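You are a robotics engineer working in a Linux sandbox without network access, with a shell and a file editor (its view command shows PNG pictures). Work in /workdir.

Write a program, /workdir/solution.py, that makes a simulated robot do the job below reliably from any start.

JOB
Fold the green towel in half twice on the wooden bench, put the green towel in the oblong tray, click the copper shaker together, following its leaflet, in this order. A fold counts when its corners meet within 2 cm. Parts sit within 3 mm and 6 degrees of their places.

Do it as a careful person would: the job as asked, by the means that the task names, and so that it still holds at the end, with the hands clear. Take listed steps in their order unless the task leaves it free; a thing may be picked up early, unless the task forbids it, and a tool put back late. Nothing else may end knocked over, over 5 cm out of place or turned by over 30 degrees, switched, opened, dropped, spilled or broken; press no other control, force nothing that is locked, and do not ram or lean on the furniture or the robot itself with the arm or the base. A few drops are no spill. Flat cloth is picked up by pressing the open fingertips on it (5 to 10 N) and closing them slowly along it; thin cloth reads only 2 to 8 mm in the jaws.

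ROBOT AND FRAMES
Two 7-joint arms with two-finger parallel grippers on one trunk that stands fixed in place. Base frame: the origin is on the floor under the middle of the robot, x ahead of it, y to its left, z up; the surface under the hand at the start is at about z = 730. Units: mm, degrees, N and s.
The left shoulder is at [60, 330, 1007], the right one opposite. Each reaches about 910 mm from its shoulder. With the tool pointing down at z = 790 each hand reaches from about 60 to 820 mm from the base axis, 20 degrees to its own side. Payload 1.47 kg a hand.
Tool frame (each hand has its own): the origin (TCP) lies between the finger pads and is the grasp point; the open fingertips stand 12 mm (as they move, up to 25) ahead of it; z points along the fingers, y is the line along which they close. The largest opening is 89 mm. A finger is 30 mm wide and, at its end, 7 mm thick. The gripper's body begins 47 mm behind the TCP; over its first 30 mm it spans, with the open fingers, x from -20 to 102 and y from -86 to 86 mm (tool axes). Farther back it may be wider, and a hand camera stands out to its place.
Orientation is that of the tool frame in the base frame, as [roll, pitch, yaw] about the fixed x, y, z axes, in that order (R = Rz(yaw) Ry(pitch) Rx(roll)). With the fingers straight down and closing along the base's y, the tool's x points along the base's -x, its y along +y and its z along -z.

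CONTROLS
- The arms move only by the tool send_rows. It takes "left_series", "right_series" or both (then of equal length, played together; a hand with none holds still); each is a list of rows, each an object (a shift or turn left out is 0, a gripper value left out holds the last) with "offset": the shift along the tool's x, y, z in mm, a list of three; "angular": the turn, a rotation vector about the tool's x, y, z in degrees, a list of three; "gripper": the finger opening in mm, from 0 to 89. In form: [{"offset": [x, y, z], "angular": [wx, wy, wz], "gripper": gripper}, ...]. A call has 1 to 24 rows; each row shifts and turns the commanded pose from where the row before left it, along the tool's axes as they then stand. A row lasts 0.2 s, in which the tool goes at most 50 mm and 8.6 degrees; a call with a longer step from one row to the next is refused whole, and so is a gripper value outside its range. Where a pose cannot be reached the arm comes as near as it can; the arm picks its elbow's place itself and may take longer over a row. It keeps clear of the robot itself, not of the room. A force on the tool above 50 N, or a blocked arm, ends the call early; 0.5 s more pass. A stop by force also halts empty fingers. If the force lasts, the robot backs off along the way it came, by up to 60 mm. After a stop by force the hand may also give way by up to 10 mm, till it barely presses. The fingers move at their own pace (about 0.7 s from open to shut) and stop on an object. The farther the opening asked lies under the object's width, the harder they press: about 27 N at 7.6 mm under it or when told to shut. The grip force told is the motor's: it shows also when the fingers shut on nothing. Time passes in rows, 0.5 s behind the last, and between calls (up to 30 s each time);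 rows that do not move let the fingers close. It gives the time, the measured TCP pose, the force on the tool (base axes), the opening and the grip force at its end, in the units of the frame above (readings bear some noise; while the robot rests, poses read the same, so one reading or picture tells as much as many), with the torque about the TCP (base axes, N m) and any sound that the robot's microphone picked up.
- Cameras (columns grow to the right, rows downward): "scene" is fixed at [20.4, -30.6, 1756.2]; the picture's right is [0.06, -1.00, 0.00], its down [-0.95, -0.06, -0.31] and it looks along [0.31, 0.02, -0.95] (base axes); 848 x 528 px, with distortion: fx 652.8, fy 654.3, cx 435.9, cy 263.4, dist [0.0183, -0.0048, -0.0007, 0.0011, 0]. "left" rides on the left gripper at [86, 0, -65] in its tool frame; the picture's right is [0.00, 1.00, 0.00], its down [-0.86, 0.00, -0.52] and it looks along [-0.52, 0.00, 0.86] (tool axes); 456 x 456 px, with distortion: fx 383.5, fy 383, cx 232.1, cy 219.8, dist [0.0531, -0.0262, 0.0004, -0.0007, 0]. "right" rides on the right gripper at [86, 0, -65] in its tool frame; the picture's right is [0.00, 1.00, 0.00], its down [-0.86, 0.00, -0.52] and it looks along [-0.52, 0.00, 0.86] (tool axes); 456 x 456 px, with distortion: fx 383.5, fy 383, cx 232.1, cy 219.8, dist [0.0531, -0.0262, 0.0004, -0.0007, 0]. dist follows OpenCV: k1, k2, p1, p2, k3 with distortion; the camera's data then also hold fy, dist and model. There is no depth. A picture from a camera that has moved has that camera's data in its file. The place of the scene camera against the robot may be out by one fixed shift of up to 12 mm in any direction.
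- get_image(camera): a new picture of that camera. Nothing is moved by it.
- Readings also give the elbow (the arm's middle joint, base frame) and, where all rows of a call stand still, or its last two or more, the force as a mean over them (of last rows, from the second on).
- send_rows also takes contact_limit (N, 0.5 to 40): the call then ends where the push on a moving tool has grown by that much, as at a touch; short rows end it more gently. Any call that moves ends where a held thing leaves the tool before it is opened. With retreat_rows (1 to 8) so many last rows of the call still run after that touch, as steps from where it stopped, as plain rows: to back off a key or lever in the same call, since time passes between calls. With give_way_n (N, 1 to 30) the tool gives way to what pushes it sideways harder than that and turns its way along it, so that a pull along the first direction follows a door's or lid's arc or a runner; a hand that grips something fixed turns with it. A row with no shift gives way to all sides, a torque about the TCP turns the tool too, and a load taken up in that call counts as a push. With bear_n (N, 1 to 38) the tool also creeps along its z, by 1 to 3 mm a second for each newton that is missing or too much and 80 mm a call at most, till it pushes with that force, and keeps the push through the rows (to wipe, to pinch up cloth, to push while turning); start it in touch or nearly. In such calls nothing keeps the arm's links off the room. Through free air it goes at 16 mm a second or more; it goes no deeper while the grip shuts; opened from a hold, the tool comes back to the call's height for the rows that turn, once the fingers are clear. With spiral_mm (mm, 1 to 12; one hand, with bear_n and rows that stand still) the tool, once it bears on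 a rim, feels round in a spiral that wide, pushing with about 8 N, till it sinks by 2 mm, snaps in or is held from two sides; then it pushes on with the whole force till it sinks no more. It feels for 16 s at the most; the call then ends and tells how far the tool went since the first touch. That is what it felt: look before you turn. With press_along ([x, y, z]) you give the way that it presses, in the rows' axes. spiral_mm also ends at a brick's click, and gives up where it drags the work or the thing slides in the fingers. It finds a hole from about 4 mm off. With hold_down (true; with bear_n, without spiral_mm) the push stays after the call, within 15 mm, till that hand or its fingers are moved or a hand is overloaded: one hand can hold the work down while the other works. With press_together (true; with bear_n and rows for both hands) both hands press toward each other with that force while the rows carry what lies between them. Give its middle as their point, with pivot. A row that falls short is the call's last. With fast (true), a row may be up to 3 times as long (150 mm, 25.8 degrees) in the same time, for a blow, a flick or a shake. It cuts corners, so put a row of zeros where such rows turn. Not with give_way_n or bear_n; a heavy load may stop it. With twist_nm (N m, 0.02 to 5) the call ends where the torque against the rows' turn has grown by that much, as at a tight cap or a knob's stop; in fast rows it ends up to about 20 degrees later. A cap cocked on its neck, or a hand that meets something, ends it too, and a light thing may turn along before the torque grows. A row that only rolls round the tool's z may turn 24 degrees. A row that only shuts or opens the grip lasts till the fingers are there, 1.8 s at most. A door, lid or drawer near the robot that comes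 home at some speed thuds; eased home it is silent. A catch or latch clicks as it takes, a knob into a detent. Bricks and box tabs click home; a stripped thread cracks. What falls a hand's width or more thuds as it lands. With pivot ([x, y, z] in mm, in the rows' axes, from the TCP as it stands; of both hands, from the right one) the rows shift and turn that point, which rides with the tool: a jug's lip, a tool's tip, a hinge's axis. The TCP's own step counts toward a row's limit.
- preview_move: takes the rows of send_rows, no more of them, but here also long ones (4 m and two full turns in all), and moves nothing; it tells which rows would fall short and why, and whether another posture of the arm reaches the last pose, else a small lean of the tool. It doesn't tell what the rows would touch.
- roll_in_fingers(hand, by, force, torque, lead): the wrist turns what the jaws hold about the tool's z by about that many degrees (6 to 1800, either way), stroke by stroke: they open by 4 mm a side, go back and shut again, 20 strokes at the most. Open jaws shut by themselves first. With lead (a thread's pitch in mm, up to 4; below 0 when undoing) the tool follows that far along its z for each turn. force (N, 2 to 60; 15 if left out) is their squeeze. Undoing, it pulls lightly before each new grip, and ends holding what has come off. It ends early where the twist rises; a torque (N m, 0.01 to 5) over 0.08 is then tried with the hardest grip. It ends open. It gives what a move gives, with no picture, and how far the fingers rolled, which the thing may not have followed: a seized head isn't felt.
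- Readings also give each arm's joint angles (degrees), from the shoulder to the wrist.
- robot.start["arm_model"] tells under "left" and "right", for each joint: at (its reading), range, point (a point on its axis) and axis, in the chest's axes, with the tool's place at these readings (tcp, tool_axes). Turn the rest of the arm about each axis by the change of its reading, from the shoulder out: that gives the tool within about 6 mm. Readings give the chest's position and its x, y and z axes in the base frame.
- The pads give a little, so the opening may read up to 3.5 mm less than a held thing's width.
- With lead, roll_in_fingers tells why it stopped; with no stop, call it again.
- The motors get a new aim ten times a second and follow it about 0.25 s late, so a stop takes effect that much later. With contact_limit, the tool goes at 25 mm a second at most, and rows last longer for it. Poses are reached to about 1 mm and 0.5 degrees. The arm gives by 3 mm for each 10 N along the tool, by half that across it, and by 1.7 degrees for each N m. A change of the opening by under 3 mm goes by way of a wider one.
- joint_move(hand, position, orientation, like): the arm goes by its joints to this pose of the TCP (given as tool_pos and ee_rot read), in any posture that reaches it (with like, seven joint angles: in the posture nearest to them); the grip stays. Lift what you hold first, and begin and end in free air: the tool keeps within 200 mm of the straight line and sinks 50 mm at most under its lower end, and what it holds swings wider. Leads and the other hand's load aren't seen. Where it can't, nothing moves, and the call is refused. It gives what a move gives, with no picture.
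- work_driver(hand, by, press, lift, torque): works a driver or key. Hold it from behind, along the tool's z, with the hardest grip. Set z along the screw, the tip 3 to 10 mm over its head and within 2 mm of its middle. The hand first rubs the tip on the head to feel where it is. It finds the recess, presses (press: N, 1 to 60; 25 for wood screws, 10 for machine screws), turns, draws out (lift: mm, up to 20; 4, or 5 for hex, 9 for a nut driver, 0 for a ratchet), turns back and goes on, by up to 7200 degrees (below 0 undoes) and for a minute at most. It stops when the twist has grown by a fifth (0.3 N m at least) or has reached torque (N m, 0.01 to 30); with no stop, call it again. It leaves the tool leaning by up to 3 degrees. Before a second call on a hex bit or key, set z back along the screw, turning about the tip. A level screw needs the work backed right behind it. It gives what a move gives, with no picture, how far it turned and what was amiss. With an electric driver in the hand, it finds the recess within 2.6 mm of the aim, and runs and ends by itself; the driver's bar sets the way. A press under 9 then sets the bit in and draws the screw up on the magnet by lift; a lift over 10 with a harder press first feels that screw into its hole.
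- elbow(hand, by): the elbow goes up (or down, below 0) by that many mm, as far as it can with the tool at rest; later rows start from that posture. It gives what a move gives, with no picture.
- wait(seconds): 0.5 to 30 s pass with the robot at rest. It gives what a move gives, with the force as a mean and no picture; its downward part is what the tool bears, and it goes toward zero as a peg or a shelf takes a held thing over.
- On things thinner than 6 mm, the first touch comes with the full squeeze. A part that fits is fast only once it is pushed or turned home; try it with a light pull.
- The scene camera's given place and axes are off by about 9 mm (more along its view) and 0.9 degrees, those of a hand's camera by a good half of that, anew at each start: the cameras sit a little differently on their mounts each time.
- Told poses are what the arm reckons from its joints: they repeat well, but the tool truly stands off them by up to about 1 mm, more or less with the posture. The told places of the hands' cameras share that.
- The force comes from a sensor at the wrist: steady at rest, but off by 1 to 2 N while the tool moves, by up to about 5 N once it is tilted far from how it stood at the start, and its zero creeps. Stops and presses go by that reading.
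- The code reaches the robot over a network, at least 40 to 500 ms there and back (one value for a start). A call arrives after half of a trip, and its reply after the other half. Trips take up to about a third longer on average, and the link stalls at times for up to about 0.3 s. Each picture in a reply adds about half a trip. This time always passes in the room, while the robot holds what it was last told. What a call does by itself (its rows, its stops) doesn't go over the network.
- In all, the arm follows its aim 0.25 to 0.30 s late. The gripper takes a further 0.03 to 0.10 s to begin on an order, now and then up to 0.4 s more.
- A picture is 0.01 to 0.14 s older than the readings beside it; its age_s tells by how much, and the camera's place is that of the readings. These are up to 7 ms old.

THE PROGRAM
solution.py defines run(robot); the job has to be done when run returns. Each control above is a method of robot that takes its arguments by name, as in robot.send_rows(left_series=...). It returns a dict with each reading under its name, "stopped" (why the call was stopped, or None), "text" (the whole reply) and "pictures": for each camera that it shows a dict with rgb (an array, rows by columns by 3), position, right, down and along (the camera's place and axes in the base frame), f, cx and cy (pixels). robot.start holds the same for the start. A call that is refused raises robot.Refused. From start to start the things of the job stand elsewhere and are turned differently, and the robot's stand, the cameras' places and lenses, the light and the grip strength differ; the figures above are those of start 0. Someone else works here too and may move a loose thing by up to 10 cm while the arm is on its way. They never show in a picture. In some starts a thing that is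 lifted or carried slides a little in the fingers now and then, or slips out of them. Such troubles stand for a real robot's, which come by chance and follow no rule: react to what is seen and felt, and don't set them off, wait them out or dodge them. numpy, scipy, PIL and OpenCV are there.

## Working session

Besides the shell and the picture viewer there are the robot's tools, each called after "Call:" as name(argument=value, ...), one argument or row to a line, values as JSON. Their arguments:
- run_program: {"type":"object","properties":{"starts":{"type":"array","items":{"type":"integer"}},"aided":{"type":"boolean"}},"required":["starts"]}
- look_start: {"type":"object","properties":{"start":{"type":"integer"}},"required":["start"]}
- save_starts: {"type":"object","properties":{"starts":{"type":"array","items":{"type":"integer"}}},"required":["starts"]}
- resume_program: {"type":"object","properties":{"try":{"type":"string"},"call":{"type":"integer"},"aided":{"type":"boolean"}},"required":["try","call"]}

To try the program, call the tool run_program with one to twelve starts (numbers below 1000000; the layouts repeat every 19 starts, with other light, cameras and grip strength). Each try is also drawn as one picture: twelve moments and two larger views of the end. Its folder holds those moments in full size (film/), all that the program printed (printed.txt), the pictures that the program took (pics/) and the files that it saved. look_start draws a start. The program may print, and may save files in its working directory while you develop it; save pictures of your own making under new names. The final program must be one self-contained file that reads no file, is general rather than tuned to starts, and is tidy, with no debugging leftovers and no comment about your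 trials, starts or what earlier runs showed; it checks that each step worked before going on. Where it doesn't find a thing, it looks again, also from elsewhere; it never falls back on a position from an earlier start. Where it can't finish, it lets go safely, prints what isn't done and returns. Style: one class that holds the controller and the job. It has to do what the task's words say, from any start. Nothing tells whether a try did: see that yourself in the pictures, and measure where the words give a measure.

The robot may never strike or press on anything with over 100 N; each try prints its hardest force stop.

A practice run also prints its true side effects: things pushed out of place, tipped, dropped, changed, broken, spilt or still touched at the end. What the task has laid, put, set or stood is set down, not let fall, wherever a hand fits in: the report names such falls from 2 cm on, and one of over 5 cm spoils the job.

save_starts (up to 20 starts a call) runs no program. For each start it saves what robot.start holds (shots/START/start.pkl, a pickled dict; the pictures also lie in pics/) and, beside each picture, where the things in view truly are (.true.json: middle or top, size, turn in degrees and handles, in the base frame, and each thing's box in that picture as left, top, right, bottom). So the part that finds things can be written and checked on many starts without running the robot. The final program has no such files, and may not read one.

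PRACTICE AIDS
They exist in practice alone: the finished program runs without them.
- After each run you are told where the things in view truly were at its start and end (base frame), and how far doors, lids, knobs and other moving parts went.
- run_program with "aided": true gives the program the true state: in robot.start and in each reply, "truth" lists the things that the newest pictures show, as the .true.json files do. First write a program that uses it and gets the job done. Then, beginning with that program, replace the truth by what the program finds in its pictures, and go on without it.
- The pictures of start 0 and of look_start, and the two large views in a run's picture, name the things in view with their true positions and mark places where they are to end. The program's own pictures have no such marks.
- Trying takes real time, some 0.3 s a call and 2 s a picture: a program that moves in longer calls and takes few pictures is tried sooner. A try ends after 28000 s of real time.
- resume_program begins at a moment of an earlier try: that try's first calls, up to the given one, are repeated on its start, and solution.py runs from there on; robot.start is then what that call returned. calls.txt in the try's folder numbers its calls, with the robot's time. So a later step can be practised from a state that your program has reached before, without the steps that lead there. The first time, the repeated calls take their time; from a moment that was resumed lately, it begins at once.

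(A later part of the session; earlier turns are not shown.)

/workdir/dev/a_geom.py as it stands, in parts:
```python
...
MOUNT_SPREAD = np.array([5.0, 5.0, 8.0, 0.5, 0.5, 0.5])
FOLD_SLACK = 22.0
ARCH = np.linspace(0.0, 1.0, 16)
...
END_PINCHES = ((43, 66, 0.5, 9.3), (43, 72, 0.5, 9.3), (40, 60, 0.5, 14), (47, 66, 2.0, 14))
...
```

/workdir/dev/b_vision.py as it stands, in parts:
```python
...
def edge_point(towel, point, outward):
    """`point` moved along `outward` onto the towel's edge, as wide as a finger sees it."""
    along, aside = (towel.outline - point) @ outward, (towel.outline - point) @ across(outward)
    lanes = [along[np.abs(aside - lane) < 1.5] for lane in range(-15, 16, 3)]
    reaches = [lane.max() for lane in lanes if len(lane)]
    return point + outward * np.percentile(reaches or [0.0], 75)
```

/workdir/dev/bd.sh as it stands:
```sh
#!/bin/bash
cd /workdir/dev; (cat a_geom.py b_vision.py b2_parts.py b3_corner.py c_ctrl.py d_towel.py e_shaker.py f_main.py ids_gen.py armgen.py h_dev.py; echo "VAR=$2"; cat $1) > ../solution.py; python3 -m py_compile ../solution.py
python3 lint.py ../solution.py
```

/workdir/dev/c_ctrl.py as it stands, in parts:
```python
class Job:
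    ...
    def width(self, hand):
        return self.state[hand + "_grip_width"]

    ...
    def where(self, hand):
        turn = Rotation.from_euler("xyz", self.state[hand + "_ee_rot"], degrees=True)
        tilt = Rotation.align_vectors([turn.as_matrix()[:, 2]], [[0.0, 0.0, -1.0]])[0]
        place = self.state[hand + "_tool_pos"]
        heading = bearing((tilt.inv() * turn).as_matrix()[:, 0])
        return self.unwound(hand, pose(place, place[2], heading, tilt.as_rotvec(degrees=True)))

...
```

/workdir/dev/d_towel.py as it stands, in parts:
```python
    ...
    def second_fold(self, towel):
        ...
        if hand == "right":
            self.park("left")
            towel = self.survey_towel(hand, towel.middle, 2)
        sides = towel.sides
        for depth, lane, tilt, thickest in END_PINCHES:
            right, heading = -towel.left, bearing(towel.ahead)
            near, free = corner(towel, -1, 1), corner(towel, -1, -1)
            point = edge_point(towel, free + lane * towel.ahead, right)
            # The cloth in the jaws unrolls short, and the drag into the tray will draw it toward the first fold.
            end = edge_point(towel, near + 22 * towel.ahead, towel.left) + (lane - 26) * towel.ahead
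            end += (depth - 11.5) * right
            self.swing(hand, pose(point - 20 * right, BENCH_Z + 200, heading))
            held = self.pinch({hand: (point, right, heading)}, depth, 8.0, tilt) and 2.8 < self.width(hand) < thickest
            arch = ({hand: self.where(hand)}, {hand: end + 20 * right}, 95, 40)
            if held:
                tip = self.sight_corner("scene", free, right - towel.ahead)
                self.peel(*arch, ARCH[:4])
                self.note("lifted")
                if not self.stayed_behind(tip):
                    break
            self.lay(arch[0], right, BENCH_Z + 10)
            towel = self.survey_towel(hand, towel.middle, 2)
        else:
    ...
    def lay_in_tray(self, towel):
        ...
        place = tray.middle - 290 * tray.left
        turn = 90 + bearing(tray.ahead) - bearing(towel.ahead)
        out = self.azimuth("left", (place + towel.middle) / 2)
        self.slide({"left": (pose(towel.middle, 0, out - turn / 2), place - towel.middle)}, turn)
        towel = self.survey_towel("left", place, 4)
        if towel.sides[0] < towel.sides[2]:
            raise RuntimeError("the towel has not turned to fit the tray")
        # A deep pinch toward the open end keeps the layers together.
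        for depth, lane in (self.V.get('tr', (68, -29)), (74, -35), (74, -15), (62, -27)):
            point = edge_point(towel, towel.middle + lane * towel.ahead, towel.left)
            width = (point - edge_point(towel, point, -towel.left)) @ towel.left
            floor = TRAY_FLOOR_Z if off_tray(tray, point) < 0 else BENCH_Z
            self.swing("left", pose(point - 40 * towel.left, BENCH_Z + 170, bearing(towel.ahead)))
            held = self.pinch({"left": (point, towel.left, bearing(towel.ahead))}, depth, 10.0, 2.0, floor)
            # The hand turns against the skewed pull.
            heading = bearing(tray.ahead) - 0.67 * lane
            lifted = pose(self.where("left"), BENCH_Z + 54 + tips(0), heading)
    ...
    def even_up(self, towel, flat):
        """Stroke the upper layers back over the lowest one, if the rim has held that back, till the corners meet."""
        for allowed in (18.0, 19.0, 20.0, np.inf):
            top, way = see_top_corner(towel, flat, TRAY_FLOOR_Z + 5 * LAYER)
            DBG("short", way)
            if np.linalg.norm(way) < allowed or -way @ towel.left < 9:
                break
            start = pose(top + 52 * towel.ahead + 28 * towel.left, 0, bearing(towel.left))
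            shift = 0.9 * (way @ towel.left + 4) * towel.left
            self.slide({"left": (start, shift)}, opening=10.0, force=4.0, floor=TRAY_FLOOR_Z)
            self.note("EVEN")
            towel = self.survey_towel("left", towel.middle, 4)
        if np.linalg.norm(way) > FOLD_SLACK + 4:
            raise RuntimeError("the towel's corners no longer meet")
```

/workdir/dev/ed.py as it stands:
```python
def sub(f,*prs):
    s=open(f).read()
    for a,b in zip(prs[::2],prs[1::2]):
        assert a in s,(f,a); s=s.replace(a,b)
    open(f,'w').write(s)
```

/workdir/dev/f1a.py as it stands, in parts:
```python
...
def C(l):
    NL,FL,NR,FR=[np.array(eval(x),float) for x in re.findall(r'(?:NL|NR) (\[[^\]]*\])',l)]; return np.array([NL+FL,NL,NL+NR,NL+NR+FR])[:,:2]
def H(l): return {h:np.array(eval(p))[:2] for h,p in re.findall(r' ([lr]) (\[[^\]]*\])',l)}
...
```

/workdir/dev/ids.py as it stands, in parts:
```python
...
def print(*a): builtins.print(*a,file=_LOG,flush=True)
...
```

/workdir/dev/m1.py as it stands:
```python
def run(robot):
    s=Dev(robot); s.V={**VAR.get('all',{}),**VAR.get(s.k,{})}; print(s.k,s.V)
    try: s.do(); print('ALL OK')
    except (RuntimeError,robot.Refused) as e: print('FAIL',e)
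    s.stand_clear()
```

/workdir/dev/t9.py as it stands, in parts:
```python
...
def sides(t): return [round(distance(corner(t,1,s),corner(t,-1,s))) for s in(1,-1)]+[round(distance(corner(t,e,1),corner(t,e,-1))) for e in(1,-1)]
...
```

```bash
cd /workdir/dev; cut -c1-220 ../runs/089_start35/log.txt | tail -50; cat ../runs/089_start35/printed.txt
```

```text
#7 [touch<pinch]  t=151.1 l [403.8, -66.9, 761.6] [-4, 0, 0] F[0.1, 0.1, -0.2] w48.8 g0.1 J[48, 28, 1, 115, -2, 37, 47] M[-0.02, 0.01, 0.0]
#8 [touch<pinch] B t=153.8 l [405.0, -68.4, 753.8] [-3, 1, 0] F[-1.0, 1.5, 8.2] w49.9 g2.7 J[48, 30, 1, 115, -2, 36, 47] M[0.24, 0.08, 0.04]
#9 [pinch<second_fold] B t=157.2 l [407.0, -46.5, 756.2] [-4, 0, 0] F[-1.0, -1.2, 9.3] w10.9 g19.7 J[46, 27, 1, 119, -2, 34, 45] M[0.09, 0.04, 0.02]
  towel pinched w[10.9] NL [365, 332, 731] FL-NL [-1, 6, 6] NR-NL [13, -405, 15] FR-NR [-18, 6, 16] top 762 open 0.49 span 411 411
#10 [lay<second_fold]  t=158.4 l [405.1, -43.6, 758.4] [-4, 0, 0] F[0.4, -0.1, -0.2] w10.9 g19.0 J[46, 27, 1, 119, -1, 35, 44] M[0.02, 0.04, 0.01]
  towel down NL [365, 332, 731] FL-NL [-1, 7, 6] NR-NL [9, -403, 13] FR-NR [-17, 5, 14] top 760 open 0.49 span 410 410
#11 [lay<second_fold]  t=161.2 l [405.7, -67.0, 824.0] [-4, 0, 0] F[0.2, 0.2, -0.6] w44.1 g0.0 J[47, 21, 2, 115, -1, 44, 46] M[-0.02, 0.02, 0.0]
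  towel opened NL [365, 332, 731] FL-NL [-1, 7, 6] NR-NL [-5, -416, 0] FR-NR [-17, 10, 5] top 751 open 0.51 span 423 423
#12 [rise<view_from_above]  t=162.7 l [405.5, -67.4, 949.5] [-4, 0, 0] F[0.0, 0.5, -0.9] w44.1 g0.1 J[46, 11, 3, 106, 0, 62, 46] M[-0.06, 0.01, 0.0]
#13 [grip<view_from_above]  t=164.6 l [405.7, -67.6, 950.4] [-4, 0, 0] F[0.1, 0.1, -0.4] w88.9 g0.2 J[46, 11, 3, 106, 0, 63, 46] M[-0.01, 0.02, 0.0]
#14 [view_from_above<survey_towel] joint_move t=166.6 l [367.2, 122.5, 1121.8] [0, 0, -28] F[0.2, 0.1, 0.1] w88.9 g0.1 J[46, -38, 0, 133, -22, 66, 51] M[-0.02, 0.05, 0.01]
#15 PIC p004_left view_from_above<survey_towel
#16 [second_fold<run] joint_move t=169.2 l [414.2, -59.6, 929.8] [-4, 0, 0] F[0.4, 0.1, -0.2] w88.9 g0.1 J[48, 13, 0, 107, 0, 60, 44] M[-0.01, 0.05, 0.01]
#17 [touch<pinch]  t=171.4 l [414.0, -61.1, 761.9] [-4, 0, 0] F[0.1, 0.1, -0.2] w48.8 g0.2 J[48, 29, 0, 115, 0, 36, 45] M[-0.01, 0.01, 0.01]
#18 [touch<pinch] B t=174.1 l [414.8, -62.8, 754.2] [-4, 0, 0] F[-1.1, 1.4, 8.1] w49.5 g1.5 J[48, 30, 0, 114, -1, 36, 45] M[0.23, 0.05, 0.03]
#19 [pinch<second_fold] B t=177.5 l [417.4, -39.9, 756.3] [-3, 0, 0] F[1.0, -1.1, 6.7] w3.5 g22.4 J[46, 27, 0, 119, 0, 34, 43] M[-0.03, 0.03, 0.01]
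  towel pinched w[3.5] NL [365, 331, 731] FL-NL [-1, 6, 6] NR-NL [15, -405, 5] FR-NR [-11, 1, 20] top 756 open 0.48 span 411 411
#20 PIC p005_scene sight_corner<second_fold
#21 [peel<second_fold]  t=180.3 l [418.2, 27.9, 817.9] [-3, 0, 0] F[0.1, -0.1, -0.4] w3.5 g21.8 J[41, 13, -1, 128, 0, 40, 37] M[0.02, 0.01, 0.0]
  towel lifted NL [365, 331, 731] FL-NL [-1, 7, 6] NR-NL [27, -335, 65] FR-NR [-22, -1, 26] top 822 open 0.41 span 353 343
#22 PIC p006_scene stayed_behind<second_fold
   dbg rest 999
#23 [peel<second_fold]  t=185.3 l [428.7, 286.9, 795.4] [-3, 0, 0] F[0.1, 0.1, -0.3] w3.5 g22.1 J[23, 1, -17, 149, 0, 30, 3] M[-0.02, 0.0, 0.01]
#24 [lay<second_fold]  t=187.1 l [430.6, 308.1, 768.2] [-3, 0, 0] F[-0.1, -0.2, -0.7] w3.5 g22.2 J[21, 6, -17, 150, 4, 25, -2] M[0.0, -0.03, 0.0]
  towel down NL [366, 336, 731] FL-NL [-2, 6, 2] NR-NL [24, -54, 10] FR-NR [-8, -6, 22] top 782 open 0.26 span 75 68
#25 [lay<second_fold]  t=190.0 l [431.6, 329.5, 827.2] [-4, 0, 0] F[0.1, 0.3, -0.1] w44.1 g0.1 J[18, -5, -19, 148, -2, 36, -2] M[-0.04, 0.03, 0.0]
  towel opened NL [366, 335, 731] FL-NL [-2, 7, 2] NR-NL [11, 0, 25] FR-NR [-14, 20, -18] top 756 open 0.28 span 30 24
#26 [touch<spread]  t=192.0 l [430.4, 249.0, 768.2] [-3, 3, 0] F[0.2, 0.0, -0.4] w3.9 g0.1 J[24, 7, -10, 147, -4, 26, 14] M[0.0, 0.02, 0.02]
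#27 [touch<spread] B t=194.7 l [431.1, 249.4, 758.0] [-3, 3, 0] F[-0.8, -0.3, 5.0] w3.9 g0.3 J[23, 9, -10, 148, -4, 24, 13] M[-0.07, -0.01, 0.0]
#28 [spread<second_fold] B t=198.9 l [433.8, 288.7, 748.8] [-4, 2, 0] F[-0.1, -1.4, 4.6] w84.6 g2.6 J[18, 10, -11, 148, -1, 21, 5] M[-0.24, 0.01, 0.0]
#29 [rise<spread]  t=200.2 l [435.6, 290.3, 777.7] [-3, 3, -1] F[0.3, -0.3, 1.9] w83.5 g0.2 J[19, 5, -12, 148, -4, 26, 7] M[0.02, -0.01, 0.01]
    !! stopped in row 2 (left hand): the held thing left the tool; the commanded pose is now the measured one
#30 [rise<spread]  t=201.3 l [433.7, 290.2, 807.2] [-4, 3, -1] F[0.3, 0.4, -0.5] w83.5 g0.0 J[19, -1, -12, 148, -6, 32, 8] M[-0.04, 0.06, 0.0]
#31 [touch<spread]  t=203.2 l [382.5, 251.4, 767.9] [-4, 3, 0] F[0.1, 0.0, -0.1] w4.7 g0.0 J[22, 0, -8, 156, -6, 24, 17] M[0.0, 0.01, 0.01]
#32 [touch<spread] B t=205.8 l [383.5, 252.2, 759.1] [-4, 3, 0] F[-0.4, 1.1, 5.4] w4.3 g0.1 J[22, 2, -8, 156, -6, 22, 17] M[-0.02, 0.08, 0.0]
#33 [spread<second_fold] B t=210.1 l [385.7, 292.1, 750.0] [-4, 2, 0] F[-0.3, -1.2, 4.6] w84.6 g2.2 J[18, 3, -10, 158, -6, 19, 9] M[-0.24, 0.03, 0.0]
#34 [rise<spread]  t=211.3 l [384.8, 291.9, 807.7] [-4, 3, 0] F[0.0, -0.1, -1.0] w83.5 g0.1 J[18, -9, -10, 157, -9, 32, 11] M[0.02, 0.0, 0.0]
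#35 [touch<spread]  t=213.6 l [483.9, 246.0, 768.3] [-4, 3, 0] F[0.0, -0.2, -0.2] w3.9 g0.0 J[20, 15, -7, 136, -2, 30, 11] M[0.03, -0.01, 0.01]
#36 [touch<spread] B t=216.2 l [485.1, 246.3, 757.8] [-4, 3, 0] F[-1.3, -0.6, 6.3] w3.5 g0.0 J[19, 16, -7, 136, -2, 28, 10] M[0.0, 0.03, 0.01]
#37 [spread<second_fold] B t=220.5 l [487.3, 284.8, 748.1] [-4, 2, 0] F[-0.3, -0.6, 5.4] w85.0 g2.7 J[15, 18, -8, 137, 0, 26, 4] M[-0.32, 0.06, -0.01]
#38 [rise<spread]  t=221.8 l [488.1, 286.1, 784.1] [-4, 3, -1] F[0.3, 0.2, 3.2] w83.9 g0.1 J[15, 12, -8, 137, -2, 31, 5] M[-0.03, -0.01, 0.0]
    !! stopped in row 2 (left hand): the held thing left the tool; the commanded pose is now the measured one
#39 [rise<spread]  t=222.9 l [486.0, 286.1, 807.3] [-4, 3, 0] F[0.1, 0.0, -0.2] w83.5 g0.0 J[16, 8, -9, 137, -3, 35, 6] M[0.01, 0.01, 0.0]
  towel FOLD2 NL [369, 332, 731] FL-NL [-1, 7, 2] NR-NL [5, 10, 11] FR-NR [-8, 10, -8] top 750 open 0.28 span 20 20
#40 [rise<view_from_above]  t=224.5 l [485.7, 286.2, 950.2] [-4, 3, 0] F[-0.2, 0.3, -0.2] w83.5 g0.1 J[15, -7, -8, 127, -4, 60, 6] M[-0.03, -0.04, 0.0]
#41 [grip<view_from_above]  t=226.2 l [485.9, 286.3, 950.3] [-4, 3, 0] F[-0.1, 0.1, -0.2] w88.9 g0.0 J[15, -7, -8, 127, -4, 60, 6] M[-0.01, -0.02, 0.0]
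#42 [view_from_above<survey_towel] joint_move t=228.1 l [379.5, 225.6, 972.0] [0, 0, -28] F[-0.2, 0.0, -0.4] w88.9 g0.0 J[23, -48, -1, 164, -18, 39, 34] M[-0.01, -0.03, 0.0]
#43 PIC p007_left view_from_above<survey_towel
   dbg sides [148.57 151.61 209.4 ] [148.27 151.16 221.73]
FAIL the corners of the second fold do not meet
```

View /workdir/runs/089_start35/p007_left.png

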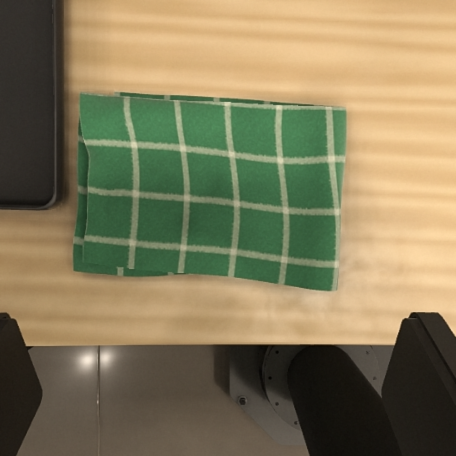

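```bash
cd /workdir/dev; cat f2a.py; python3 f2a.py 057 069 084 086 087 2>&1 | cut -c1-170 | tail -70
```

```text
exec(open('f1a.py').read().split('R=[]')[0])
R=[]
for r in sys.argv[1:]:
  for d in sorted(glob.glob(f'/workdir/runs/{r}_*')):
    g={}; t=open(d+'/log.txt').read(); w=[]
    if 'freed' in t or 'FOLD2' not in t: continue
    for l in t[t.index('  towel FOLD1'):].split('\n'):
        if '[pinch<second' in l: g['hp']=list(H(l).values())[0]; w.append(re.search(r' w([\d.]+)',l)[1]); g.pop('hd',0); hand=list(H(l))[0]
        if '[lay<second' in l and 'hd' not in g: g['hd']=list(H(l).values())[0]
        if l.startswith('  towel'): g[l.split()[1].replace('(stale)','')]=C(l)
        if 'FOLD2' in g and 'dbg sides' in l: v=[float(x) for x in re.findall(r'[\d.]+',l)]; break
    F=g['pinched']; F1=g['FOLD1']; L=F1[1]-F1[2]; L/=np.linalg.norm(L); A=np.array([L[1],-L[0]]); E=g['FOLD2']
    if np.linalg.norm(E[2]-E[1])>50: continue
    row=[(F1[3]-F1[2])@A,(F1[3]-F1[2])@L,421-(F[1]-g['hp'])@L,(F[1]-g['hd'])@L,(E[1]-F[1])@L,(E[2]-g['hd'])@L,(E[3]-g['hd'])@L,(E[2]-E[1])@L,(E[3]-E[1])@L,v[5]-v[2],
         (g['hp']-F[1])@A,(g['hd']-F[1])@A,(E[1]-F[1])@A,(E[2]-E[1])@A,(E[3]-E[1])@A]
    R.append(row); print(r,d[-2:],hand,' '.join(f'{x:3.0f}'+(' |' if i in(1,6,9) else '') for i,x in enumerate(row)),*w)
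np.set_printoptions(precision=1,suppress=True,linewidth=150); print('F1 x y | depth hold NLmoved flapNR flapFR | NR FR excess | lane laneDown NLmoved NR FR'); print(np.mean(R,0)); print(np.std(R,0)); np.save('f2a.npy',R)
057 22 r  -2   7 |  43  28   0  23  28 |  -5  -0   2 |  68  57   5 -11 -12 6.7
057 25 l  -7   9 |  38  26   7  38  43 |   5   9   5 |  55  54   4  -2 -10 6.5
057 28 l  -2  10 |  41  26   1  26  31 |  -1   4  -1 |  68  61   4  -6  -8 7.7
057 30 l  -3  10 |  48  28   3  34  43 |   2  11   4 |  73  72   3  -1  -0 10.0 4.8
057 31 r  -2   5 |  44  27  -0  24  32 |  -4   4   3 |  72  53   4 -16 -16 7.2
057 32 r   1   4 |  43  30   2  30  35 |  -2   3   1 |  72  57   6  -8 -11 4.8
057 33 l  -4   8 |  41  25   7  30  35 |  -2   4   3 |  62  58   5  -3  -7 6.4
057 34 l   6   3 |  40  33   4  26  33 | -10  -4  -5 |  66  55  -0  -9  -4 5.9
057 35 l  -9  10 |  50  22   7  31  39 |   2  10   8 |  54  55   1   1  -5 10.9 10.9 10.9
057 36 r   1   8 |  43  30   3  31  35 |  -2   2  -0 |  69  61   3  -3   0 6.0
057 37 l  -7   9 |  42  24   5  27  34 |  -1   5   5 |  61  54   3  -6 -12 6.7
069 38 l  -5   8 |  34  29   0  27  32 |  -2   3   3 |  60  58   4  -1  -6 6.5
069 39 l  -3   7 |  40  27   4  24  28 |  -7  -3  -5 |  66  58   3 -10 -11 6.4
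069 41 r   3   4 |  41  35  -2  28  33 |  -5  -0  -1 |  70  60   4  -6  -7 6.8
069 43 l  -2   5 |  39  30  -2  29  33 |   1   5   1 |  65  56   3  -9 -11 7.3
069 44 l  -4   9 |  41  29   5  31  33 |  -3  -1  -5 |  71  63   3  -9 -13 6.9
069 45 l  -5   4 |  38  27   3  29  35 |  -1   5   4 |  62  54   3  -6  -9 5.1
069 46 r   3   4 |  43  33   1  33  39 |  -1   5   5 |  69  62   4  -5  -3 6.1
069 47 l  -9  15 |  41  21  -3  21  24 |   3   6  -5 |  68  65   1  -3  -7 8.2
069 49 l  -2   4 |  41  26   3  29  37 |  -0   8   4 |  66  55   3  -9 -11 6.4
084 42 l  -3   8 |  39  30   0  28  32 |  -2   2  -1 |  69  65   2   0  -3 9.1
084 50 r  -7   9 |  41  23   0  30  36 |   7  13   7 |  60  62   6   7   1 8.1
084 51 r   1   3 |  44  24   3  26  33 |  -0   7   4 |  71  58   8 -12 -11 6.7
084 52 l  -5   8 |  42  28   3  30  34 |  -1   3   4 |  65  62   4   1  -4 7.9
084 53 l  -5   6 |  38  25  -2  26  31 |   3   8   6 |  62  59   3  -3  -6 7.1
084 54 l  -2   9 |  38  26   1  27  31 |   0   4  -0 |  69  65   3   0  -2 7.9
084 55 r  -2   5 |  42  27   1  32  34 |   4   5  -2 |  70  58   4  -4 -11 6.4
084 56 l   4   6 |  40  30   0  27  32 |  -3   2  -1 |  67  64   5  -1   2 6.9
084 57 l -12   9 |  48  28  12  33  42 |  -7   1   5 |  59  60   6  -1 -11 9.3 7.2
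084 58 l  -7   8 |  41  19   5  29  33 |   5   9   4 |  61  61   5   3  -5 6.8
084 66 l  -7   9 |  40  22  -1  27  33 |   5  12   5 |  64  63   3   3  -5 7.6
086 26 l   1   2 |  39  34   7  32  43 |  -9   2   4 |  71  60   8 -11 -13 4.8
086 27 r  -8   8 |  44  26   5  32  37 |   1   6   6 |  61  57   3  -2  -9 6.5
086 28 l  -0   7 |  39  30   0  33  32 |   3   2   0 |  68  58   2  -2  -9 6.7
086 30 l -11  12 |  38  23   2  28  33 |   2   8   6 |  56  60   4   6  -6 8.5
086 31 r   2   2 |  41  35  -0  25  32 | -11  -4  -4 |  71  57   6 -14 -12 6.7
086 32 l  -5  10 |  41  23   3  28  32 |   2   6   5 |  62  62   5   2  -4 6.8
086 33 l  -2   5 |  39  26   2  25  30 |  -3   2   1 |  67  57   4 -11 -14 7.2
086 34 l  -4  11 |  41  29   0  27  29 |  -2  -0  -4 |  70  62   3  -7 -10 6.4
086 35 l -11  12 |  51  23   0  33  43 |  10  20  13 |  63  68   4   6  -4 10.1 3.9
086 36 r  -6   7 |  42  26  -2  28  32 |   4   8   5 |  62  63   3   4  -2 8.8
086 37 l  -1   6 |  42  28   2  35  34 |   5   4  -3 |  68  59   4  -1 -10 5.3
087 19 l  -4   6 |  45  29   4  28  40 |  -5   7   8 |  70  63   4 -11 -11 9.7 7.6
087 20 l   1   4 |  38  28   2  32  36 |   2   6   4 |  69  62   5  -1  -4 4.8
087 21 l  -5   8 |  42  20   4  29  34 |   5  10   4 |  62  61   5   2  -2 6.8
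087 22 r  -0   4 |  41  24  -2  24  32 |   2  10   7 |  69  59   6  -9  -8 6.4
087 23 l  -7   9 |  40  20   2  29  34 |   7  12   5 |  59  60   3   3  -2 8.4
087 24 l   4   2 |  40  28   3  27  36 |  -4   5   6 |  68  59   3 -10  -6 6.4
087 25 l -12   7 |  40  23   2  30  36 |   4  11   3 |  52  54   5   4  -6 7.6
087 26 l   8   1 |  38  34  16  40  53 | -10   3   7 |  71  61  -2 -10  -1 3.6
087 30 l  -2   5 |  38  24   0  26  35 |   2  11   6 |  66  59   2  -7  -7 5.9
087 34 l   4   2 |  39  30   6  30  42 |  -6   6   7 |  67  58   5  -9  -6 3.6
087 35 l -10  12 |  51  19   8  36  46 |   9  19  11 |  66  66   4   3  -3 10.9 5.9
087 37 l   1   3 |  51  35   0  30  44 |  -4   9   8 |  77  65   5 -10  -7 3.1 3.6
F1 x y | depth hold NLmoved flapNR flapFR | NR FR excess | lane laneDown NLmoved NR FR
[-3.1  6.8 41.5 27.   2.6 29.2 35.1 -0.4  5.6  2.9 65.7 59.9  3.8 -4.  -7. ]
[4.6 3.  3.6 4.1 3.5 3.7 5.1 4.8 4.8 4.1 5.1 3.8 1.7 5.6 4.2]
```

```bash
cd /workdir/dev; grep -n "def second_fold" -A32 ../runs/087_start35/solution.py | cut -c1-150
```

```text
925:    def second_fold(self, towel):
926-        """Bring the right end onto the left one; gives the folded towel."""
927-        hand = min(HANDS, key=lambda h: distance(corner(towel, -1, -SIDE[h]), self.shoulder[h]))
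928-        if hand == "right":
929-            self.park("left")
930-            towel = self.survey_towel(hand, towel.middle, 2)
931-        sides = towel.sides
932-        # The upper half is laid a little long, as the drag into the tray will shorten it.
933-        spare = 5.5
934-        for depth, lane, tilt, thickest in END_PINCHES:
935-            right, heading = -towel.left, bearing(towel.ahead)
936-            near, free = corner(towel, -1, 1), corner(towel, -1, -1)
937-            point = edge_point(towel, free + lane * towel.ahead, right)
938-            hold = lane * towel.ahead + ((free - point) @ right + depth - spare) * right
939-            self.swing(hand, pose(point - 20 * right, BENCH_Z + 200, heading))
940-            held = self.pinch({hand: (point, right, heading)}, depth, 8.0, tilt) and 2.8 < self.width(hand) < thickest
941-            arch = ({hand: self.where(hand)}, {hand: near + hold + 20 * right}, 95, 40)
942-            if held:
943-                tip = self.sight_corner("scene", free, right - towel.ahead)
944-                self.peel(*arch, ARCH[:4])
945-                self.note("lifted")
946-                if not self.stayed_behind(tip):
947-                    break
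948-            # The crease that this pinch leaves will shorten it further.
949-            spare = 10.0
950-            self.lay(arch[0], right, BENCH_Z + 10)
951-            towel = self.survey_towel(hand, towel.middle, 2)
952-        else:
953-            raise RuntimeError("the two layers of the towel's end do not come into the jaws")
954-
955-        self.peel(*arch, ARCH[4:])
956-        self.lay({hand: near + hold}, towel.left, BENCH_Z + 14)
957-        for along in (lane, 25, 125):
```

```bash
cd /workdir/dev; cat > f2b.py <<'E'
exec(open('f1a.py').read().split('R=[]')[0])
R=[]
for r in sys.argv[1:]:
  for d in sorted(glob.glob(f'/workdir/runs/{r}_*')):
    g={}; t=open(d+'/log.txt').read(); w=[]
    if 'freed' in t or 'FOLD2' not in t: continue
    S=[[float(x) for x in re.findall(r'[\d.]+',l)] for l in t.split('\n') if 'dbg sides' in l]
    if len(S)<2: continue
    for l in t[t.index('  towel FOLD1'):].split('\n'):
        if '[pinch<second' in l: g['hp']=list(H(l).values())[0]; w.append(float(re.search(r' w([\d.]+)',l)[1])); g.pop('hd',0); hand=list(H(l))[0]
        if '[lay<second' in l and 'hd' not in g: g['hd']=list(H(l).values())[0]
        if l.startswith('  towel'): g[l.split()[1].replace('(stale)','')]=C(l)
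        if 'FOLD2' in g: break
    F=g['pinched']; F1=g['FOLD1']; L=F1[1]-F1[2]; L/=np.linalg.norm(L); A=np.array([L[1],-L[0]]); E=g['FOLD2']
    if np.linalg.norm(E[2]-E[1])>50: continue
    edge=max(F[0]@L,F[1]@L); hold=edge-g['hd']@L
    y=((E[2]+E[3]-E[0]-E[1])/2)@L
    row=[y+hold,S[0][2]-S[0][5],w[-1],len(w)>1,S[0][3]-S[0][4],(F[0]-F[1])@L,(F1[3]-F1[2])@A,(F1[3]-F1[2])@L,S[0][2],np.linalg.norm(F1[1]-F1[2]),((E[2]+E[3])/2-E[1])@A-(g['hd']-F[1])@A]
    R.append(row); print(r,d[-2:],hand,' '.join(f'{x:6.1f}' for x in row))
R=np.array(R,float); np.set_printoptions(precision=2,suppress=True,linewidth=150)
print('y+hold slack w retry dside FLy F1x F1y Lflat NLNR x-lane'); print(R.mean(0),R.std(0))
for cols in ([1],[1,2],[1,3],[1,2,3],[1,4],[1,2,3,4]):
    X=np.c_[np.ones(len(R)),R[:,cols]]; c=np.linalg.lstsq(X,R[:,0],rcond=None)[0]; print(cols,c,(R[:,0]-X@c).std())
for cols in ([2],[4],[2,4],[2,3,4]):
    X=np.c_[np.ones(len(R)),R[:,cols]]; c=np.linalg.lstsq(X,R[:,-1],rcond=None)[0]; print('x',cols,c,(R[:,-1]-X@c).std())
E
python3 f2b.py 057 069 084 086 087 | tail -58
```

```text
057 35 l   28.8    5.1   10.9    1.0   -3.1    3.1   -8.8   10.2  421.1  420.1  -57.2
057 36 r   29.3   -2.9    6.0    0.0    2.8    0.0    1.0    8.0  418.1  421.0  -62.5
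057 37 l   26.9    5.4    6.7    0.0   -1.3    2.8   -6.7    8.5  418.8  419.2  -63.3
069 38 l   28.7   -1.7    6.5    0.0   -4.8   -0.3   -5.4    7.7  417.1  421.7  -61.0
069 39 l   23.1   -4.1    6.4    0.0   -0.1    2.0   -2.9    7.0  419.0  420.0  -68.5
069 41 r   34.3    6.1    6.8    0.0   -2.3   -4.0    3.0    4.0  419.1  421.0  -66.7
069 43 l   32.4   -2.1    7.3    0.0    1.6    0.0   -2.0    5.0  418.0  421.0  -65.6
069 44 l   26.8   -5.9    6.9    0.0    3.6    2.0   -4.2    8.9  415.1  421.1  -73.5
069 45 l   28.4    3.5    5.1    0.0   -3.8    0.3   -5.3    3.6  421.5  420.3  -62.0
069 46 r   34.5    2.0    6.1    0.0   -1.6   -1.0    3.0    4.0  417.0  420.0  -66.0
069 47 l   29.6  -13.6    8.2    0.0    7.3    8.1   -9.5   14.7  417.8  421.2  -70.5
069 49 l   29.6    1.0    6.4    0.0   -0.5   -0.3   -2.1    3.9  419.1  420.2  -65.2
084 42 l   29.3   -1.0    9.1    0.0   -1.3   -0.0   -3.2    7.9  419.1  422.1  -66.7
084 50 r   33.3    5.9    8.1    0.0   -4.3    1.0   -7.0    9.0  420.0  422.0  -57.9
084 51 r   27.3   -0.9    6.7    0.0    2.4   -1.2    0.9    3.0  419.1  421.2  -69.3
084 52 l   28.9    1.3    7.9    0.0    3.4   -0.1   -5.2    7.9  418.3  421.1  -63.9
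084 53 l   31.2    5.2    7.1    0.0   -1.9    2.0   -4.9    6.1  422.2  418.0  -63.1
084 54 l   29.3   -4.9    7.9    0.0    0.7    2.0   -2.1    9.0  419.1  422.0  -66.3
084 55 r   32.0   -0.2    6.4    0.0   -1.1   -1.0   -2.0    5.0  419.0  421.0  -65.5
084 56 l   29.8    1.1    6.9    0.0    1.1   -1.1    3.6    6.2  417.8  421.7  -63.5
084 57 l   26.7    8.3    7.2    1.0   -1.6    2.6  -11.5    9.4  421.2  416.6  -66.2
084 58 l   28.5    3.0    6.8    0.0   -3.5    4.1   -6.8    8.2  421.0  421.1  -61.7
084 66 l   31.6    4.3    7.6    0.0   -0.4    2.8   -6.6    8.6  418.6  417.0  -63.6
086 26 l   33.4    5.2    4.8    0.0   -2.2   -6.6    0.8    2.1  419.4  420.7  -71.8
086 27 r   31.0    6.2    6.5    0.0   -2.2    2.7   -8.4    7.6  420.1  417.6  -62.4
086 28 l   33.0    2.2    6.7    0.0    0.5   -1.2   -0.3    7.0  420.5  421.5  -64.0
086 30 l   29.2    3.2    8.5    0.0   -2.3    3.0  -10.5   11.5  417.2  420.4  -59.9
086 31 r   29.7   -0.5    6.7    0.0   -1.0   -2.9    2.0    2.0  416.0  419.1  -69.7
086 32 l   28.6    3.9    6.8    0.0   -2.5    3.0   -5.3    9.9  419.3  421.2  -62.8
086 33 l   24.6    1.1    7.2    0.0    2.6   -0.2   -2.1    5.0  419.1  419.1  -69.9
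086 34 l   28.8   -4.8    6.4    0.0    2.9    3.0   -4.1   11.0  419.3  422.0  -70.8
086 35 l   41.2    2.4    3.9    1.0   -3.3    6.0  -11.4   11.7  420.2  418.2  -67.2
086 36 r   33.3    1.0    8.8    0.0   -2.6    2.0   -5.9    7.1  420.0  421.1  -61.4
086 37 l   32.6    2.3    5.3    0.0    1.4   -0.2   -1.3    5.9  419.7  420.6  -65.2
087 19 l   30.9    1.1    7.6    1.0   -1.9    1.0   -4.0    6.0  418.1  420.0  -73.9
087 20 l   33.0    0.9    4.8    0.0    0.8   -0.9    1.1    4.0  418.0  420.0  -64.8
087 21 l   29.3    4.1    6.8    0.0   -2.2    1.9   -5.1    7.9  419.1  421.1  -60.8
087 22 r   30.9    1.0    6.4    0.0    0.7   -1.1   -0.0    4.0  419.0  420.0  -67.4
087 23 l   30.0    3.0    8.4    0.0   -3.8    0.9   -7.1    8.9  417.1  422.0  -59.5
087 24 l   30.3    5.0    6.4    0.0    0.5   -3.1    4.0    2.0  419.0  420.0  -66.9
087 25 l   31.6   -0.5    7.6    0.0   -4.3    1.4  -12.4    7.4  416.2  419.4  -55.8
087 26 l   34.7    7.5    3.6    0.0   -0.3   -7.8    8.0    0.8  417.6  420.9  -66.3
087 30 l   30.6   -2.8    5.9    0.0    0.8    0.9   -2.0    5.0  418.2  421.0  -65.7
087 34 l   32.4    3.0    3.6    0.0    1.2   -5.2    4.0    2.1  417.0  422.1  -65.7
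087 35 l   34.8    0.5    5.9    1.0   -1.3    3.8   -9.6   11.6  418.3  419.5  -66.4
087 37 l   38.5    5.5    3.6    1.0    0.1   -3.4    0.8    3.0  419.7  420.5  -73.1
y+hold slack w retry dside FLy F1x F1y Lflat NLNR x-lane
[ 30.56   0.98   6.61   0.13  -0.51   0.49  -3.11   6.75 418.54 420.47 -65.4 ] [3.35 4.36 1.39 0.34 2.39 2.92 4.57 2.98 2.81 1.3  4.09]
[1] [30.37  0.2 ] 3.2411717314541337
[1, 2] [36.77  0.16 -0.96] 2.9543539807669985
[1, 3] [29.96  0.15  3.51] 3.0258423425901055
[1, 2, 3] [36.    0.12 -0.9   3.22] 2.7573995429810356
[1, 4] [30.35  0.17 -0.1 ] 3.235536228887393
[1, 2, 3, 4] [36.35  0.06 -0.96  3.14 -0.2 ] 2.7292775428759795
x [2] [-72.27   1.04] 3.8276652693156588
x [4] [-65.91  -1.  ] 3.331076707357357
x [2, 4] [-71.66   0.87  -0.94] 3.103583835194917
x [2, 3, 4] [-70.55   0.77  -3.75  -1.02] 2.8459073286840186
```

```bash
cd /workdir/dev; grep -n "sides" b_vision.py | head; python3 - <<'E'
from ed import sub
sub('d_towel.py',
"""        for depth, lane, tilt, thickest in END_PINCHES:
""","""        for retries, (depth, lane, tilt, thickest) in enumerate(END_PINCHES):
""",
"""            # The cloth in the jaws unrolls short, and the drag into the tray will draw it toward the first fold.
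            end = edge_point(towel, near + 22 * towel.ahead, towel.left) + (lane - 26) * towel.ahead
            end += (depth - 11.5) * right
""","",
"""            arch = ({hand: self.where(hand)}, {hand: end + 20 * right}, 95, 40)
""","""            # A thick pleat unrolls short and a creased one long; the drag into the tray will draw the upper half ahead.
            end = (edge_point(towel, near + 22 * towel.ahead, towel.left)
                   + (depth - 4.5 - self.width(hand) + 3 * min(retries, 1)) * right
                   + (lane - 26 + np.clip(sides[0] - sides[1], -5, 5)) * towel.ahead)
            arch = ({hand: self.where(hand)}, {hand: end + 20 * right}, 95, 40)
""",
"self.V.get('tr', (68, -29))","(68, -29)",
"FOLD_SLACK + 4","FOLD_SLACK")
sub('a_geom.py',"FOLD_SLACK = 22.0","FOLD_SLACK = 26.0")
E
./bd.sh m1.py "{'all':dict(shaker=0)}"; python3 mock.py 13 035 | tail -3
```

```text
103:        insides = [cv2.erode(towel_mask(plan), disc(half + 3)) for plan in plans]
105:        marks = cv2.goodFeaturesToTrack(greys[0], 80, 0.1, 25, mask=insides[0], blockSize=15)
112:                if not insides[k][v, u] or min(u, v) < wide or max(u, v) >= size - wide:
155:    """The towel's outline and axes around `middle`, or None. `sides`: the lengths of the left, right and near side."""
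168:    towel.sides = np.array([distance(corner(towel, 1, side), corner(towel, -1, side)) for side in (1, -1)]
mock calls 137
```

Call:
run_program(
  starts=[59,60,61,62,63,64,65,67,68,69,70,71],
  aided=true,
)

```text
start 59: the program ran to its end; ended at 257 s after 115 calls; force stops 0; side effects: none; picture: runs/090_start59/film.png
truly, at the start (base frame, mm): green towel middle [505.0, 29.0, 731.0], its own corners [[663.0, 244.0, 731.0], [362.0, 247.0, 731.0], [354.0, -176.0, 731.0], [654.0, -179.0, 732.0]], 100% lying open; wooden bench top [599.0, -251.0, 730.0], turned 90.0 degrees; tray top [499.0, 364.0, 734.0], turned -93.0 degrees; shaker boot middle [463.0, -249.0, 739.0], turned -140.0 degrees; shaker tin middle [456.0, -364.0, 774.0], turned 99.0 degrees; strainer middle [349.0, -268.0, 737.0], turned 23.0 degrees; shaker dome middle [591.0, -318.0, 751.0], turned -44.0 degrees; shaker cap middle [616.0, -224.0, 739.0], turned 118.0 degrees; blue box inner wall middle [478.0, -451.0, 731.0], turned to 0.0 degrees (shut 90.0, open 0.0); blue box wall top middle [478.0, -478.0, 731.0], turned to -0.0 degrees (shut 90.0, open 0.0); blue box front wall middle [478.0, -505.0, 731.0], turned to -0.0 degrees (shut 90.0, open 0.0); brandy middle [662.0, -429.0, 739.0], turned -90.0 degrees; blue box right front ear middle [363.0, -504.0, 731.0], turned to -0.0 degrees (shut 90.0, open 0.0); blue box left front ear middle [594.0, -504.0, 731.0], turned to -0.0 degrees (shut 90.0, open 0.0); shaker leaflet middle [781.0, -152.0, 863.0], turned -90.0 degrees; oblong tray middle [499.0, 364.0, 740.0], turned -93.0 degrees
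truly, at the end (base frame, mm): green towel middle [497.0, 374.0, 745.0], its own corners [[402.0, 305.0, 737.0], [406.0, 308.0, 735.0], [416.0, 297.0, 741.0], [411.0, 297.0, 737.0]], 21% lying open; wooden bench top [599.0, -251.0, 730.0], turned 90.0 degrees; tray top [499.0, 364.0, 734.0], turned -93.0 degrees; shaker boot middle [463.0, -249.0, 739.0], turned -140.0 degrees; shaker tin middle [456.0, -364.0, 774.0], turned 99.0 degrees; strainer middle [349.0, -268.0, 737.0], turned 23.0 degrees; shaker dome middle [591.0, -318.0, 751.0], turned -44.0 degrees; shaker cap middle [616.0, -224.0, 739.0], turned 118.0 degrees; blue box right front ear middle [363.0, -504.0, 731.0], turned to -0.0 degrees (shut 90.0, open 0.0); ring handle middle [455.0, 580.0, 760.0], turned 90.0 degrees; blue box right side middle [363.0, -616.0, 731.0], turned to 0.0 degrees (shut 90.0, open 0.0); blue box wall top middle [478.0, -478.0, 731.0], turned to -0.0 degrees (shut 90.0, open 0.0); blue box inner wall middle [478.0, -451.0, 731.0], turned to 0.0 degrees (shut 90.0, open 0.0); blue box front wall middle [478.0, -505.0, 731.0], turned to -0.0 degrees (shut 90.0, open 0.0); oblong tray middle [499.0, 364.0, 740.0], turned -93.0 degrees; blue box middle [478.0, -616.0, 731.0], turned -180.0 degrees
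truly, parts that move: blue box inner wall turns from 90 (shut) to 0 (open) degrees: 0 at the start, 0 to 0 on the way, 0 at the end; blue box wall top turns from 90 (shut) to 0 (open) degrees: -0 at the start, -0 to -0 on the way, -0 at the end; blue box front wall turns from 90 (shut) to 0 (open) degrees: -0 at the start, -0 to -0 on the way, -0 at the end; blue box right front ear turns from 90 (shut) to 0 (open) degrees: -0 at the start, -0 to -0 on the way, -0 at the end; blue box left front ear turns from 90 (shut) to 0 (open) degrees: -0 at the start, -0 to -0 on the way, -0 at the end; blue box right side turns from 90 (shut) to 0 (open) degrees: 0 at the start, 0 to 0 on the way, 0 at the end; blue box right back ear turns from 90 (shut) to 0 (open) degrees: 0 at the start, 0 to 0 on the way, 0 at the end

start 60: the program ran to its end; ended at 241 s after 115 calls; force stops 0; side effects: none; picture: runs/090_start60/film.png
truly, at the start (base frame, mm): green towel middle [616.0, -54.0, 731.0], its own corners [[773.0, 161.0, 731.0], [473.0, 163.0, 731.0], [466.0, -259.0, 731.0], [765.0, -261.0, 732.0]], 100% lying open; wooden bench top [699.0, -351.0, 730.0], turned 90.0 degrees; tray top [644.0, 275.0, 734.0], turned -91.0 degrees; shaker boot middle [608.0, -368.0, 739.0], turned -37.0 degrees; shaker tin middle [679.0, -459.0, 774.0], turned 104.0 degrees; strainer middle [471.0, -418.0, 737.0], turned 136.0 degrees; shaker dome middle [703.0, -372.0, 751.0], turned 80.0 degrees; shaker cap middle [550.0, -462.0, 739.0], turned 114.0 degrees; blue box right front ear middle [462.0, -604.0, 731.0], turned to -0.0 degrees (shut 90.0, open 0.0); blue box inner wall middle [578.0, -551.0, 731.0], turned to 0.0 degrees (shut 90.0, open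 0.0); blue box wall top middle [578.0, -578.0, 731.0], turned to -0.0 degrees (shut 90.0, open 0.0); blue box front wall middle [578.0, -606.0, 731.0], turned to -0.0 degrees (shut 90.0, open 0.0); blue box right side middle [462.0, -716.0, 731.0], turned to 0.0 degrees (shut 90.0, open 0.0)
truly, at the end (base frame, mm): green towel middle [641.0, 284.0, 745.0], its own corners [[547.0, 217.0, 737.0], [551.0, 218.0, 735.0], [556.0, 219.0, 744.0], [547.0, 213.0, 738.0]], 22% lying open; wooden bench top [699.0, -351.0, 730.0], turned 90.0 degrees; tray top [644.0, 278.0, 734.0], turned -92.0 degrees; shaker boot middle [608.0, -368.0, 739.0], turned -37.0 degrees; shaker tin middle [679.0, -459.0, 774.0], turned 104.0 degrees; strainer middle [471.0, -418.0, 737.0], turned 136.0 degrees; shaker dome middle [703.0, -372.0, 751.0], turned 80.0 degrees; shaker cap middle [550.0, -462.0, 739.0], turned 114.0 degrees; blue box right front ear middle [462.0, -604.0, 731.0], turned to -0.0 degrees (shut 90.0, open 0.0); ring handle middle [555.0, 480.0, 760.0], turned 90.0 degrees; cover ring middle [555.0, 555.0, 736.0], turned 90.0 degrees; blue box inner wall middle [578.0, -551.0, 731.0], turned to 0.0 degrees (shut 90.0, open 0.0); foot collar middle [555.0, 630.0, 745.0], turned 90.0 degrees; blue box right side middle [462.0, -716.0, 731.0], turned to 0.0 degrees (shut 90.0, open 0.0); blue box wall top middle [578.0, -578.0, 731.0], turned to -0.0 degrees (shut 90.0, open 0.0); blue box front wall middle [578.0, -606.0, 731.0], turned to -0.0 degrees (shut 90.0, open 0.0)
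truly, parts that move: blue box right front ear turns from 90 (shut) to 0 (open) degrees: -0 at the start, -0 to -0 on the way, -0 at the end; blue box inner wall turns from 90 (shut) to 0 (open) degrees: 0 at the start, 0 to 0 on the way, 0 at the end; blue box wall top turns from 90 (shut) to 0 (open) degrees: -0 at the start, -0 to -0 on the way, -0 at the end; blue box front wall turns from 90 (shut) to 0 (open) degrees: -0 at the start, -0 to -0 on the way, -0 at the end; blue box right side turns from 90 (shut) to 0 (open) degrees: 0 at the start, 0 to 0 on the way, 0 at the end; blue box left front ear turns from 90 (shut) to 0 (open) degrees: -0 at the start, -0 to -0 on the way, -0 at the end

start 61: the program ran to its end; ended at 241 s after 123 calls; force stops 0; side effects: none; picture: runs/090_start61/film.png
truly, at the start (base frame, mm): green towel middle [455.0, 29.0, 731.0], its own corners [[613.0, 244.0, 731.0], [312.0, 247.0, 731.0], [304.0, -176.0, 731.0], [604.0, -179.0, 732.0]], 100% lying open; wooden bench top [549.0, -251.0, 730.0], turned 90.0 degrees; tray top [427.0, 360.0, 734.0], turned -93.0 degrees; shaker boot middle [462.0, -243.0, 739.0], turned 174.0 degrees; shaker tin middle [525.0, -385.0, 774.0], turned 73.0 degrees; strainer middle [342.0, -294.0, 737.0], turned 156.0 degrees; shaker dome middle [570.0, -266.0, 751.0], turned 119.0 degrees; shaker cap middle [361.0, -215.0, 739.0], turned -96.0 degrees; blue box inner wall middle [428.0, -451.0, 731.0], turned to 0.0 degrees (shut 90.0, open 0.0); blue box wall top middle [428.0, -478.0, 731.0], turned to -0.0 degrees (shut 90.0, open 0.0); oblong tray middle [427.0, 360.0, 740.0], turned -93.0 degrees; blue box front wall middle [428.0, -505.0, 731.0],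 turned to -0.0 degrees (shut 90.0, open 0.0); blue box right front ear middle [313.0, -504.0, 731.0], turned to -0.0 degrees (shut 90.0, open 0.0); shaker leaflet middle [737.0, -161.0, 863.0], turned -89.0 degrees; blue box left front ear middle [544.0, -504.0, 731.0], turned to -0.0 degrees (shut 90.0, open 0.0); brandy middle [612.0, -430.0, 739.0], turned -90.0 degrees
truly, at the end (base frame, mm): green towel middle [427.0, 375.0, 745.0], its own corners [[334.0, 312.0, 737.0], [335.0, 314.0, 735.0], [344.0, 309.0, 743.0], [334.0, 306.0, 739.0]], 20% lying open; wooden bench top [549.0, -251.0, 730.0], turned 90.0 degrees; tray top [428.0, 367.0, 734.0], turned -94.0 degrees; shaker boot middle [462.0, -243.0, 739.0], turned 174.0 degrees; shaker tin middle [525.0, -385.0, 774.0], turned 73.0 degrees; strainer middle [342.0, -294.0, 737.0], turned 156.0 degrees; shaker dome middle [570.0, -266.0, 751.0], turned 119.0 degrees; shaker cap middle [361.0, -215.0, 739.0], turned -96.0 degrees; blue box right front ear middle [313.0, -504.0, 731.0], turned to -0.0 degrees (shut 90.0, open 0.0); ring handle middle [405.0, 580.0, 760.0], turned 90.0 degrees; blue box wall top middle [428.0, -478.0, 731.0], turned to -0.0 degrees (shut 90.0, open 0.0); blue box inner wall middle [428.0, -451.0, 731.0], turned to 0.0 degrees (shut 90.0, open 0.0); blue box front wall middle [428.0, -505.0, 731.0], turned to -0.0 degrees (shut 90.0, open 0.0); blue box right side middle [313.0, -616.0, 731.0], turned to 0.0 degrees (shut 90.0, open 0.0); oblong tray middle [428.0, 367.0, 740.0], turned -94.0 degrees; green shot cup middle [490.0, 580.0, 758.0], turned 90.0 degrees
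truly, parts that move: blue box inner wall turns from 90 (shut) to 0 (open) degrees: 0 at the start, 0 to 0 on the way, 0 at the end; blue box wall top turns from 90 (shut) to 0 (open) degrees: -0 at the start, -0 to -0 on the way, -0 at the end; blue box front wall turns from 90 (shut) to 0 (open) degrees: -0 at the start, -0 to -0 on the way, -0 at the end; blue box right front ear turns from 90 (shut) to 0 (open) degrees: -0 at the start, -0 to -0 on the way, -0 at the end; blue box left front ear turns from 90 (shut) to 0 (open) degrees: -0 at the start, -0 to -0 on the way, -0 at the end; blue box right side turns from 90 (shut) to 0 (open) degrees: 0 at the start, 0 to 0 on the way, 0 at the end; blue box right back ear turns from 90 (shut) to 0 (open) degrees: 0 at the start, 0 to 0 on the way, 0 at the end; blue box left side turns from 90 (shut) to 0 (open) degrees: 0 at the start, 0 to 0 on the way, 0 at the end

start 62: the program ran to its end; ended at 239 s after 120 calls; force stops 0; side effects: none; picture: runs/090_start62/film.png
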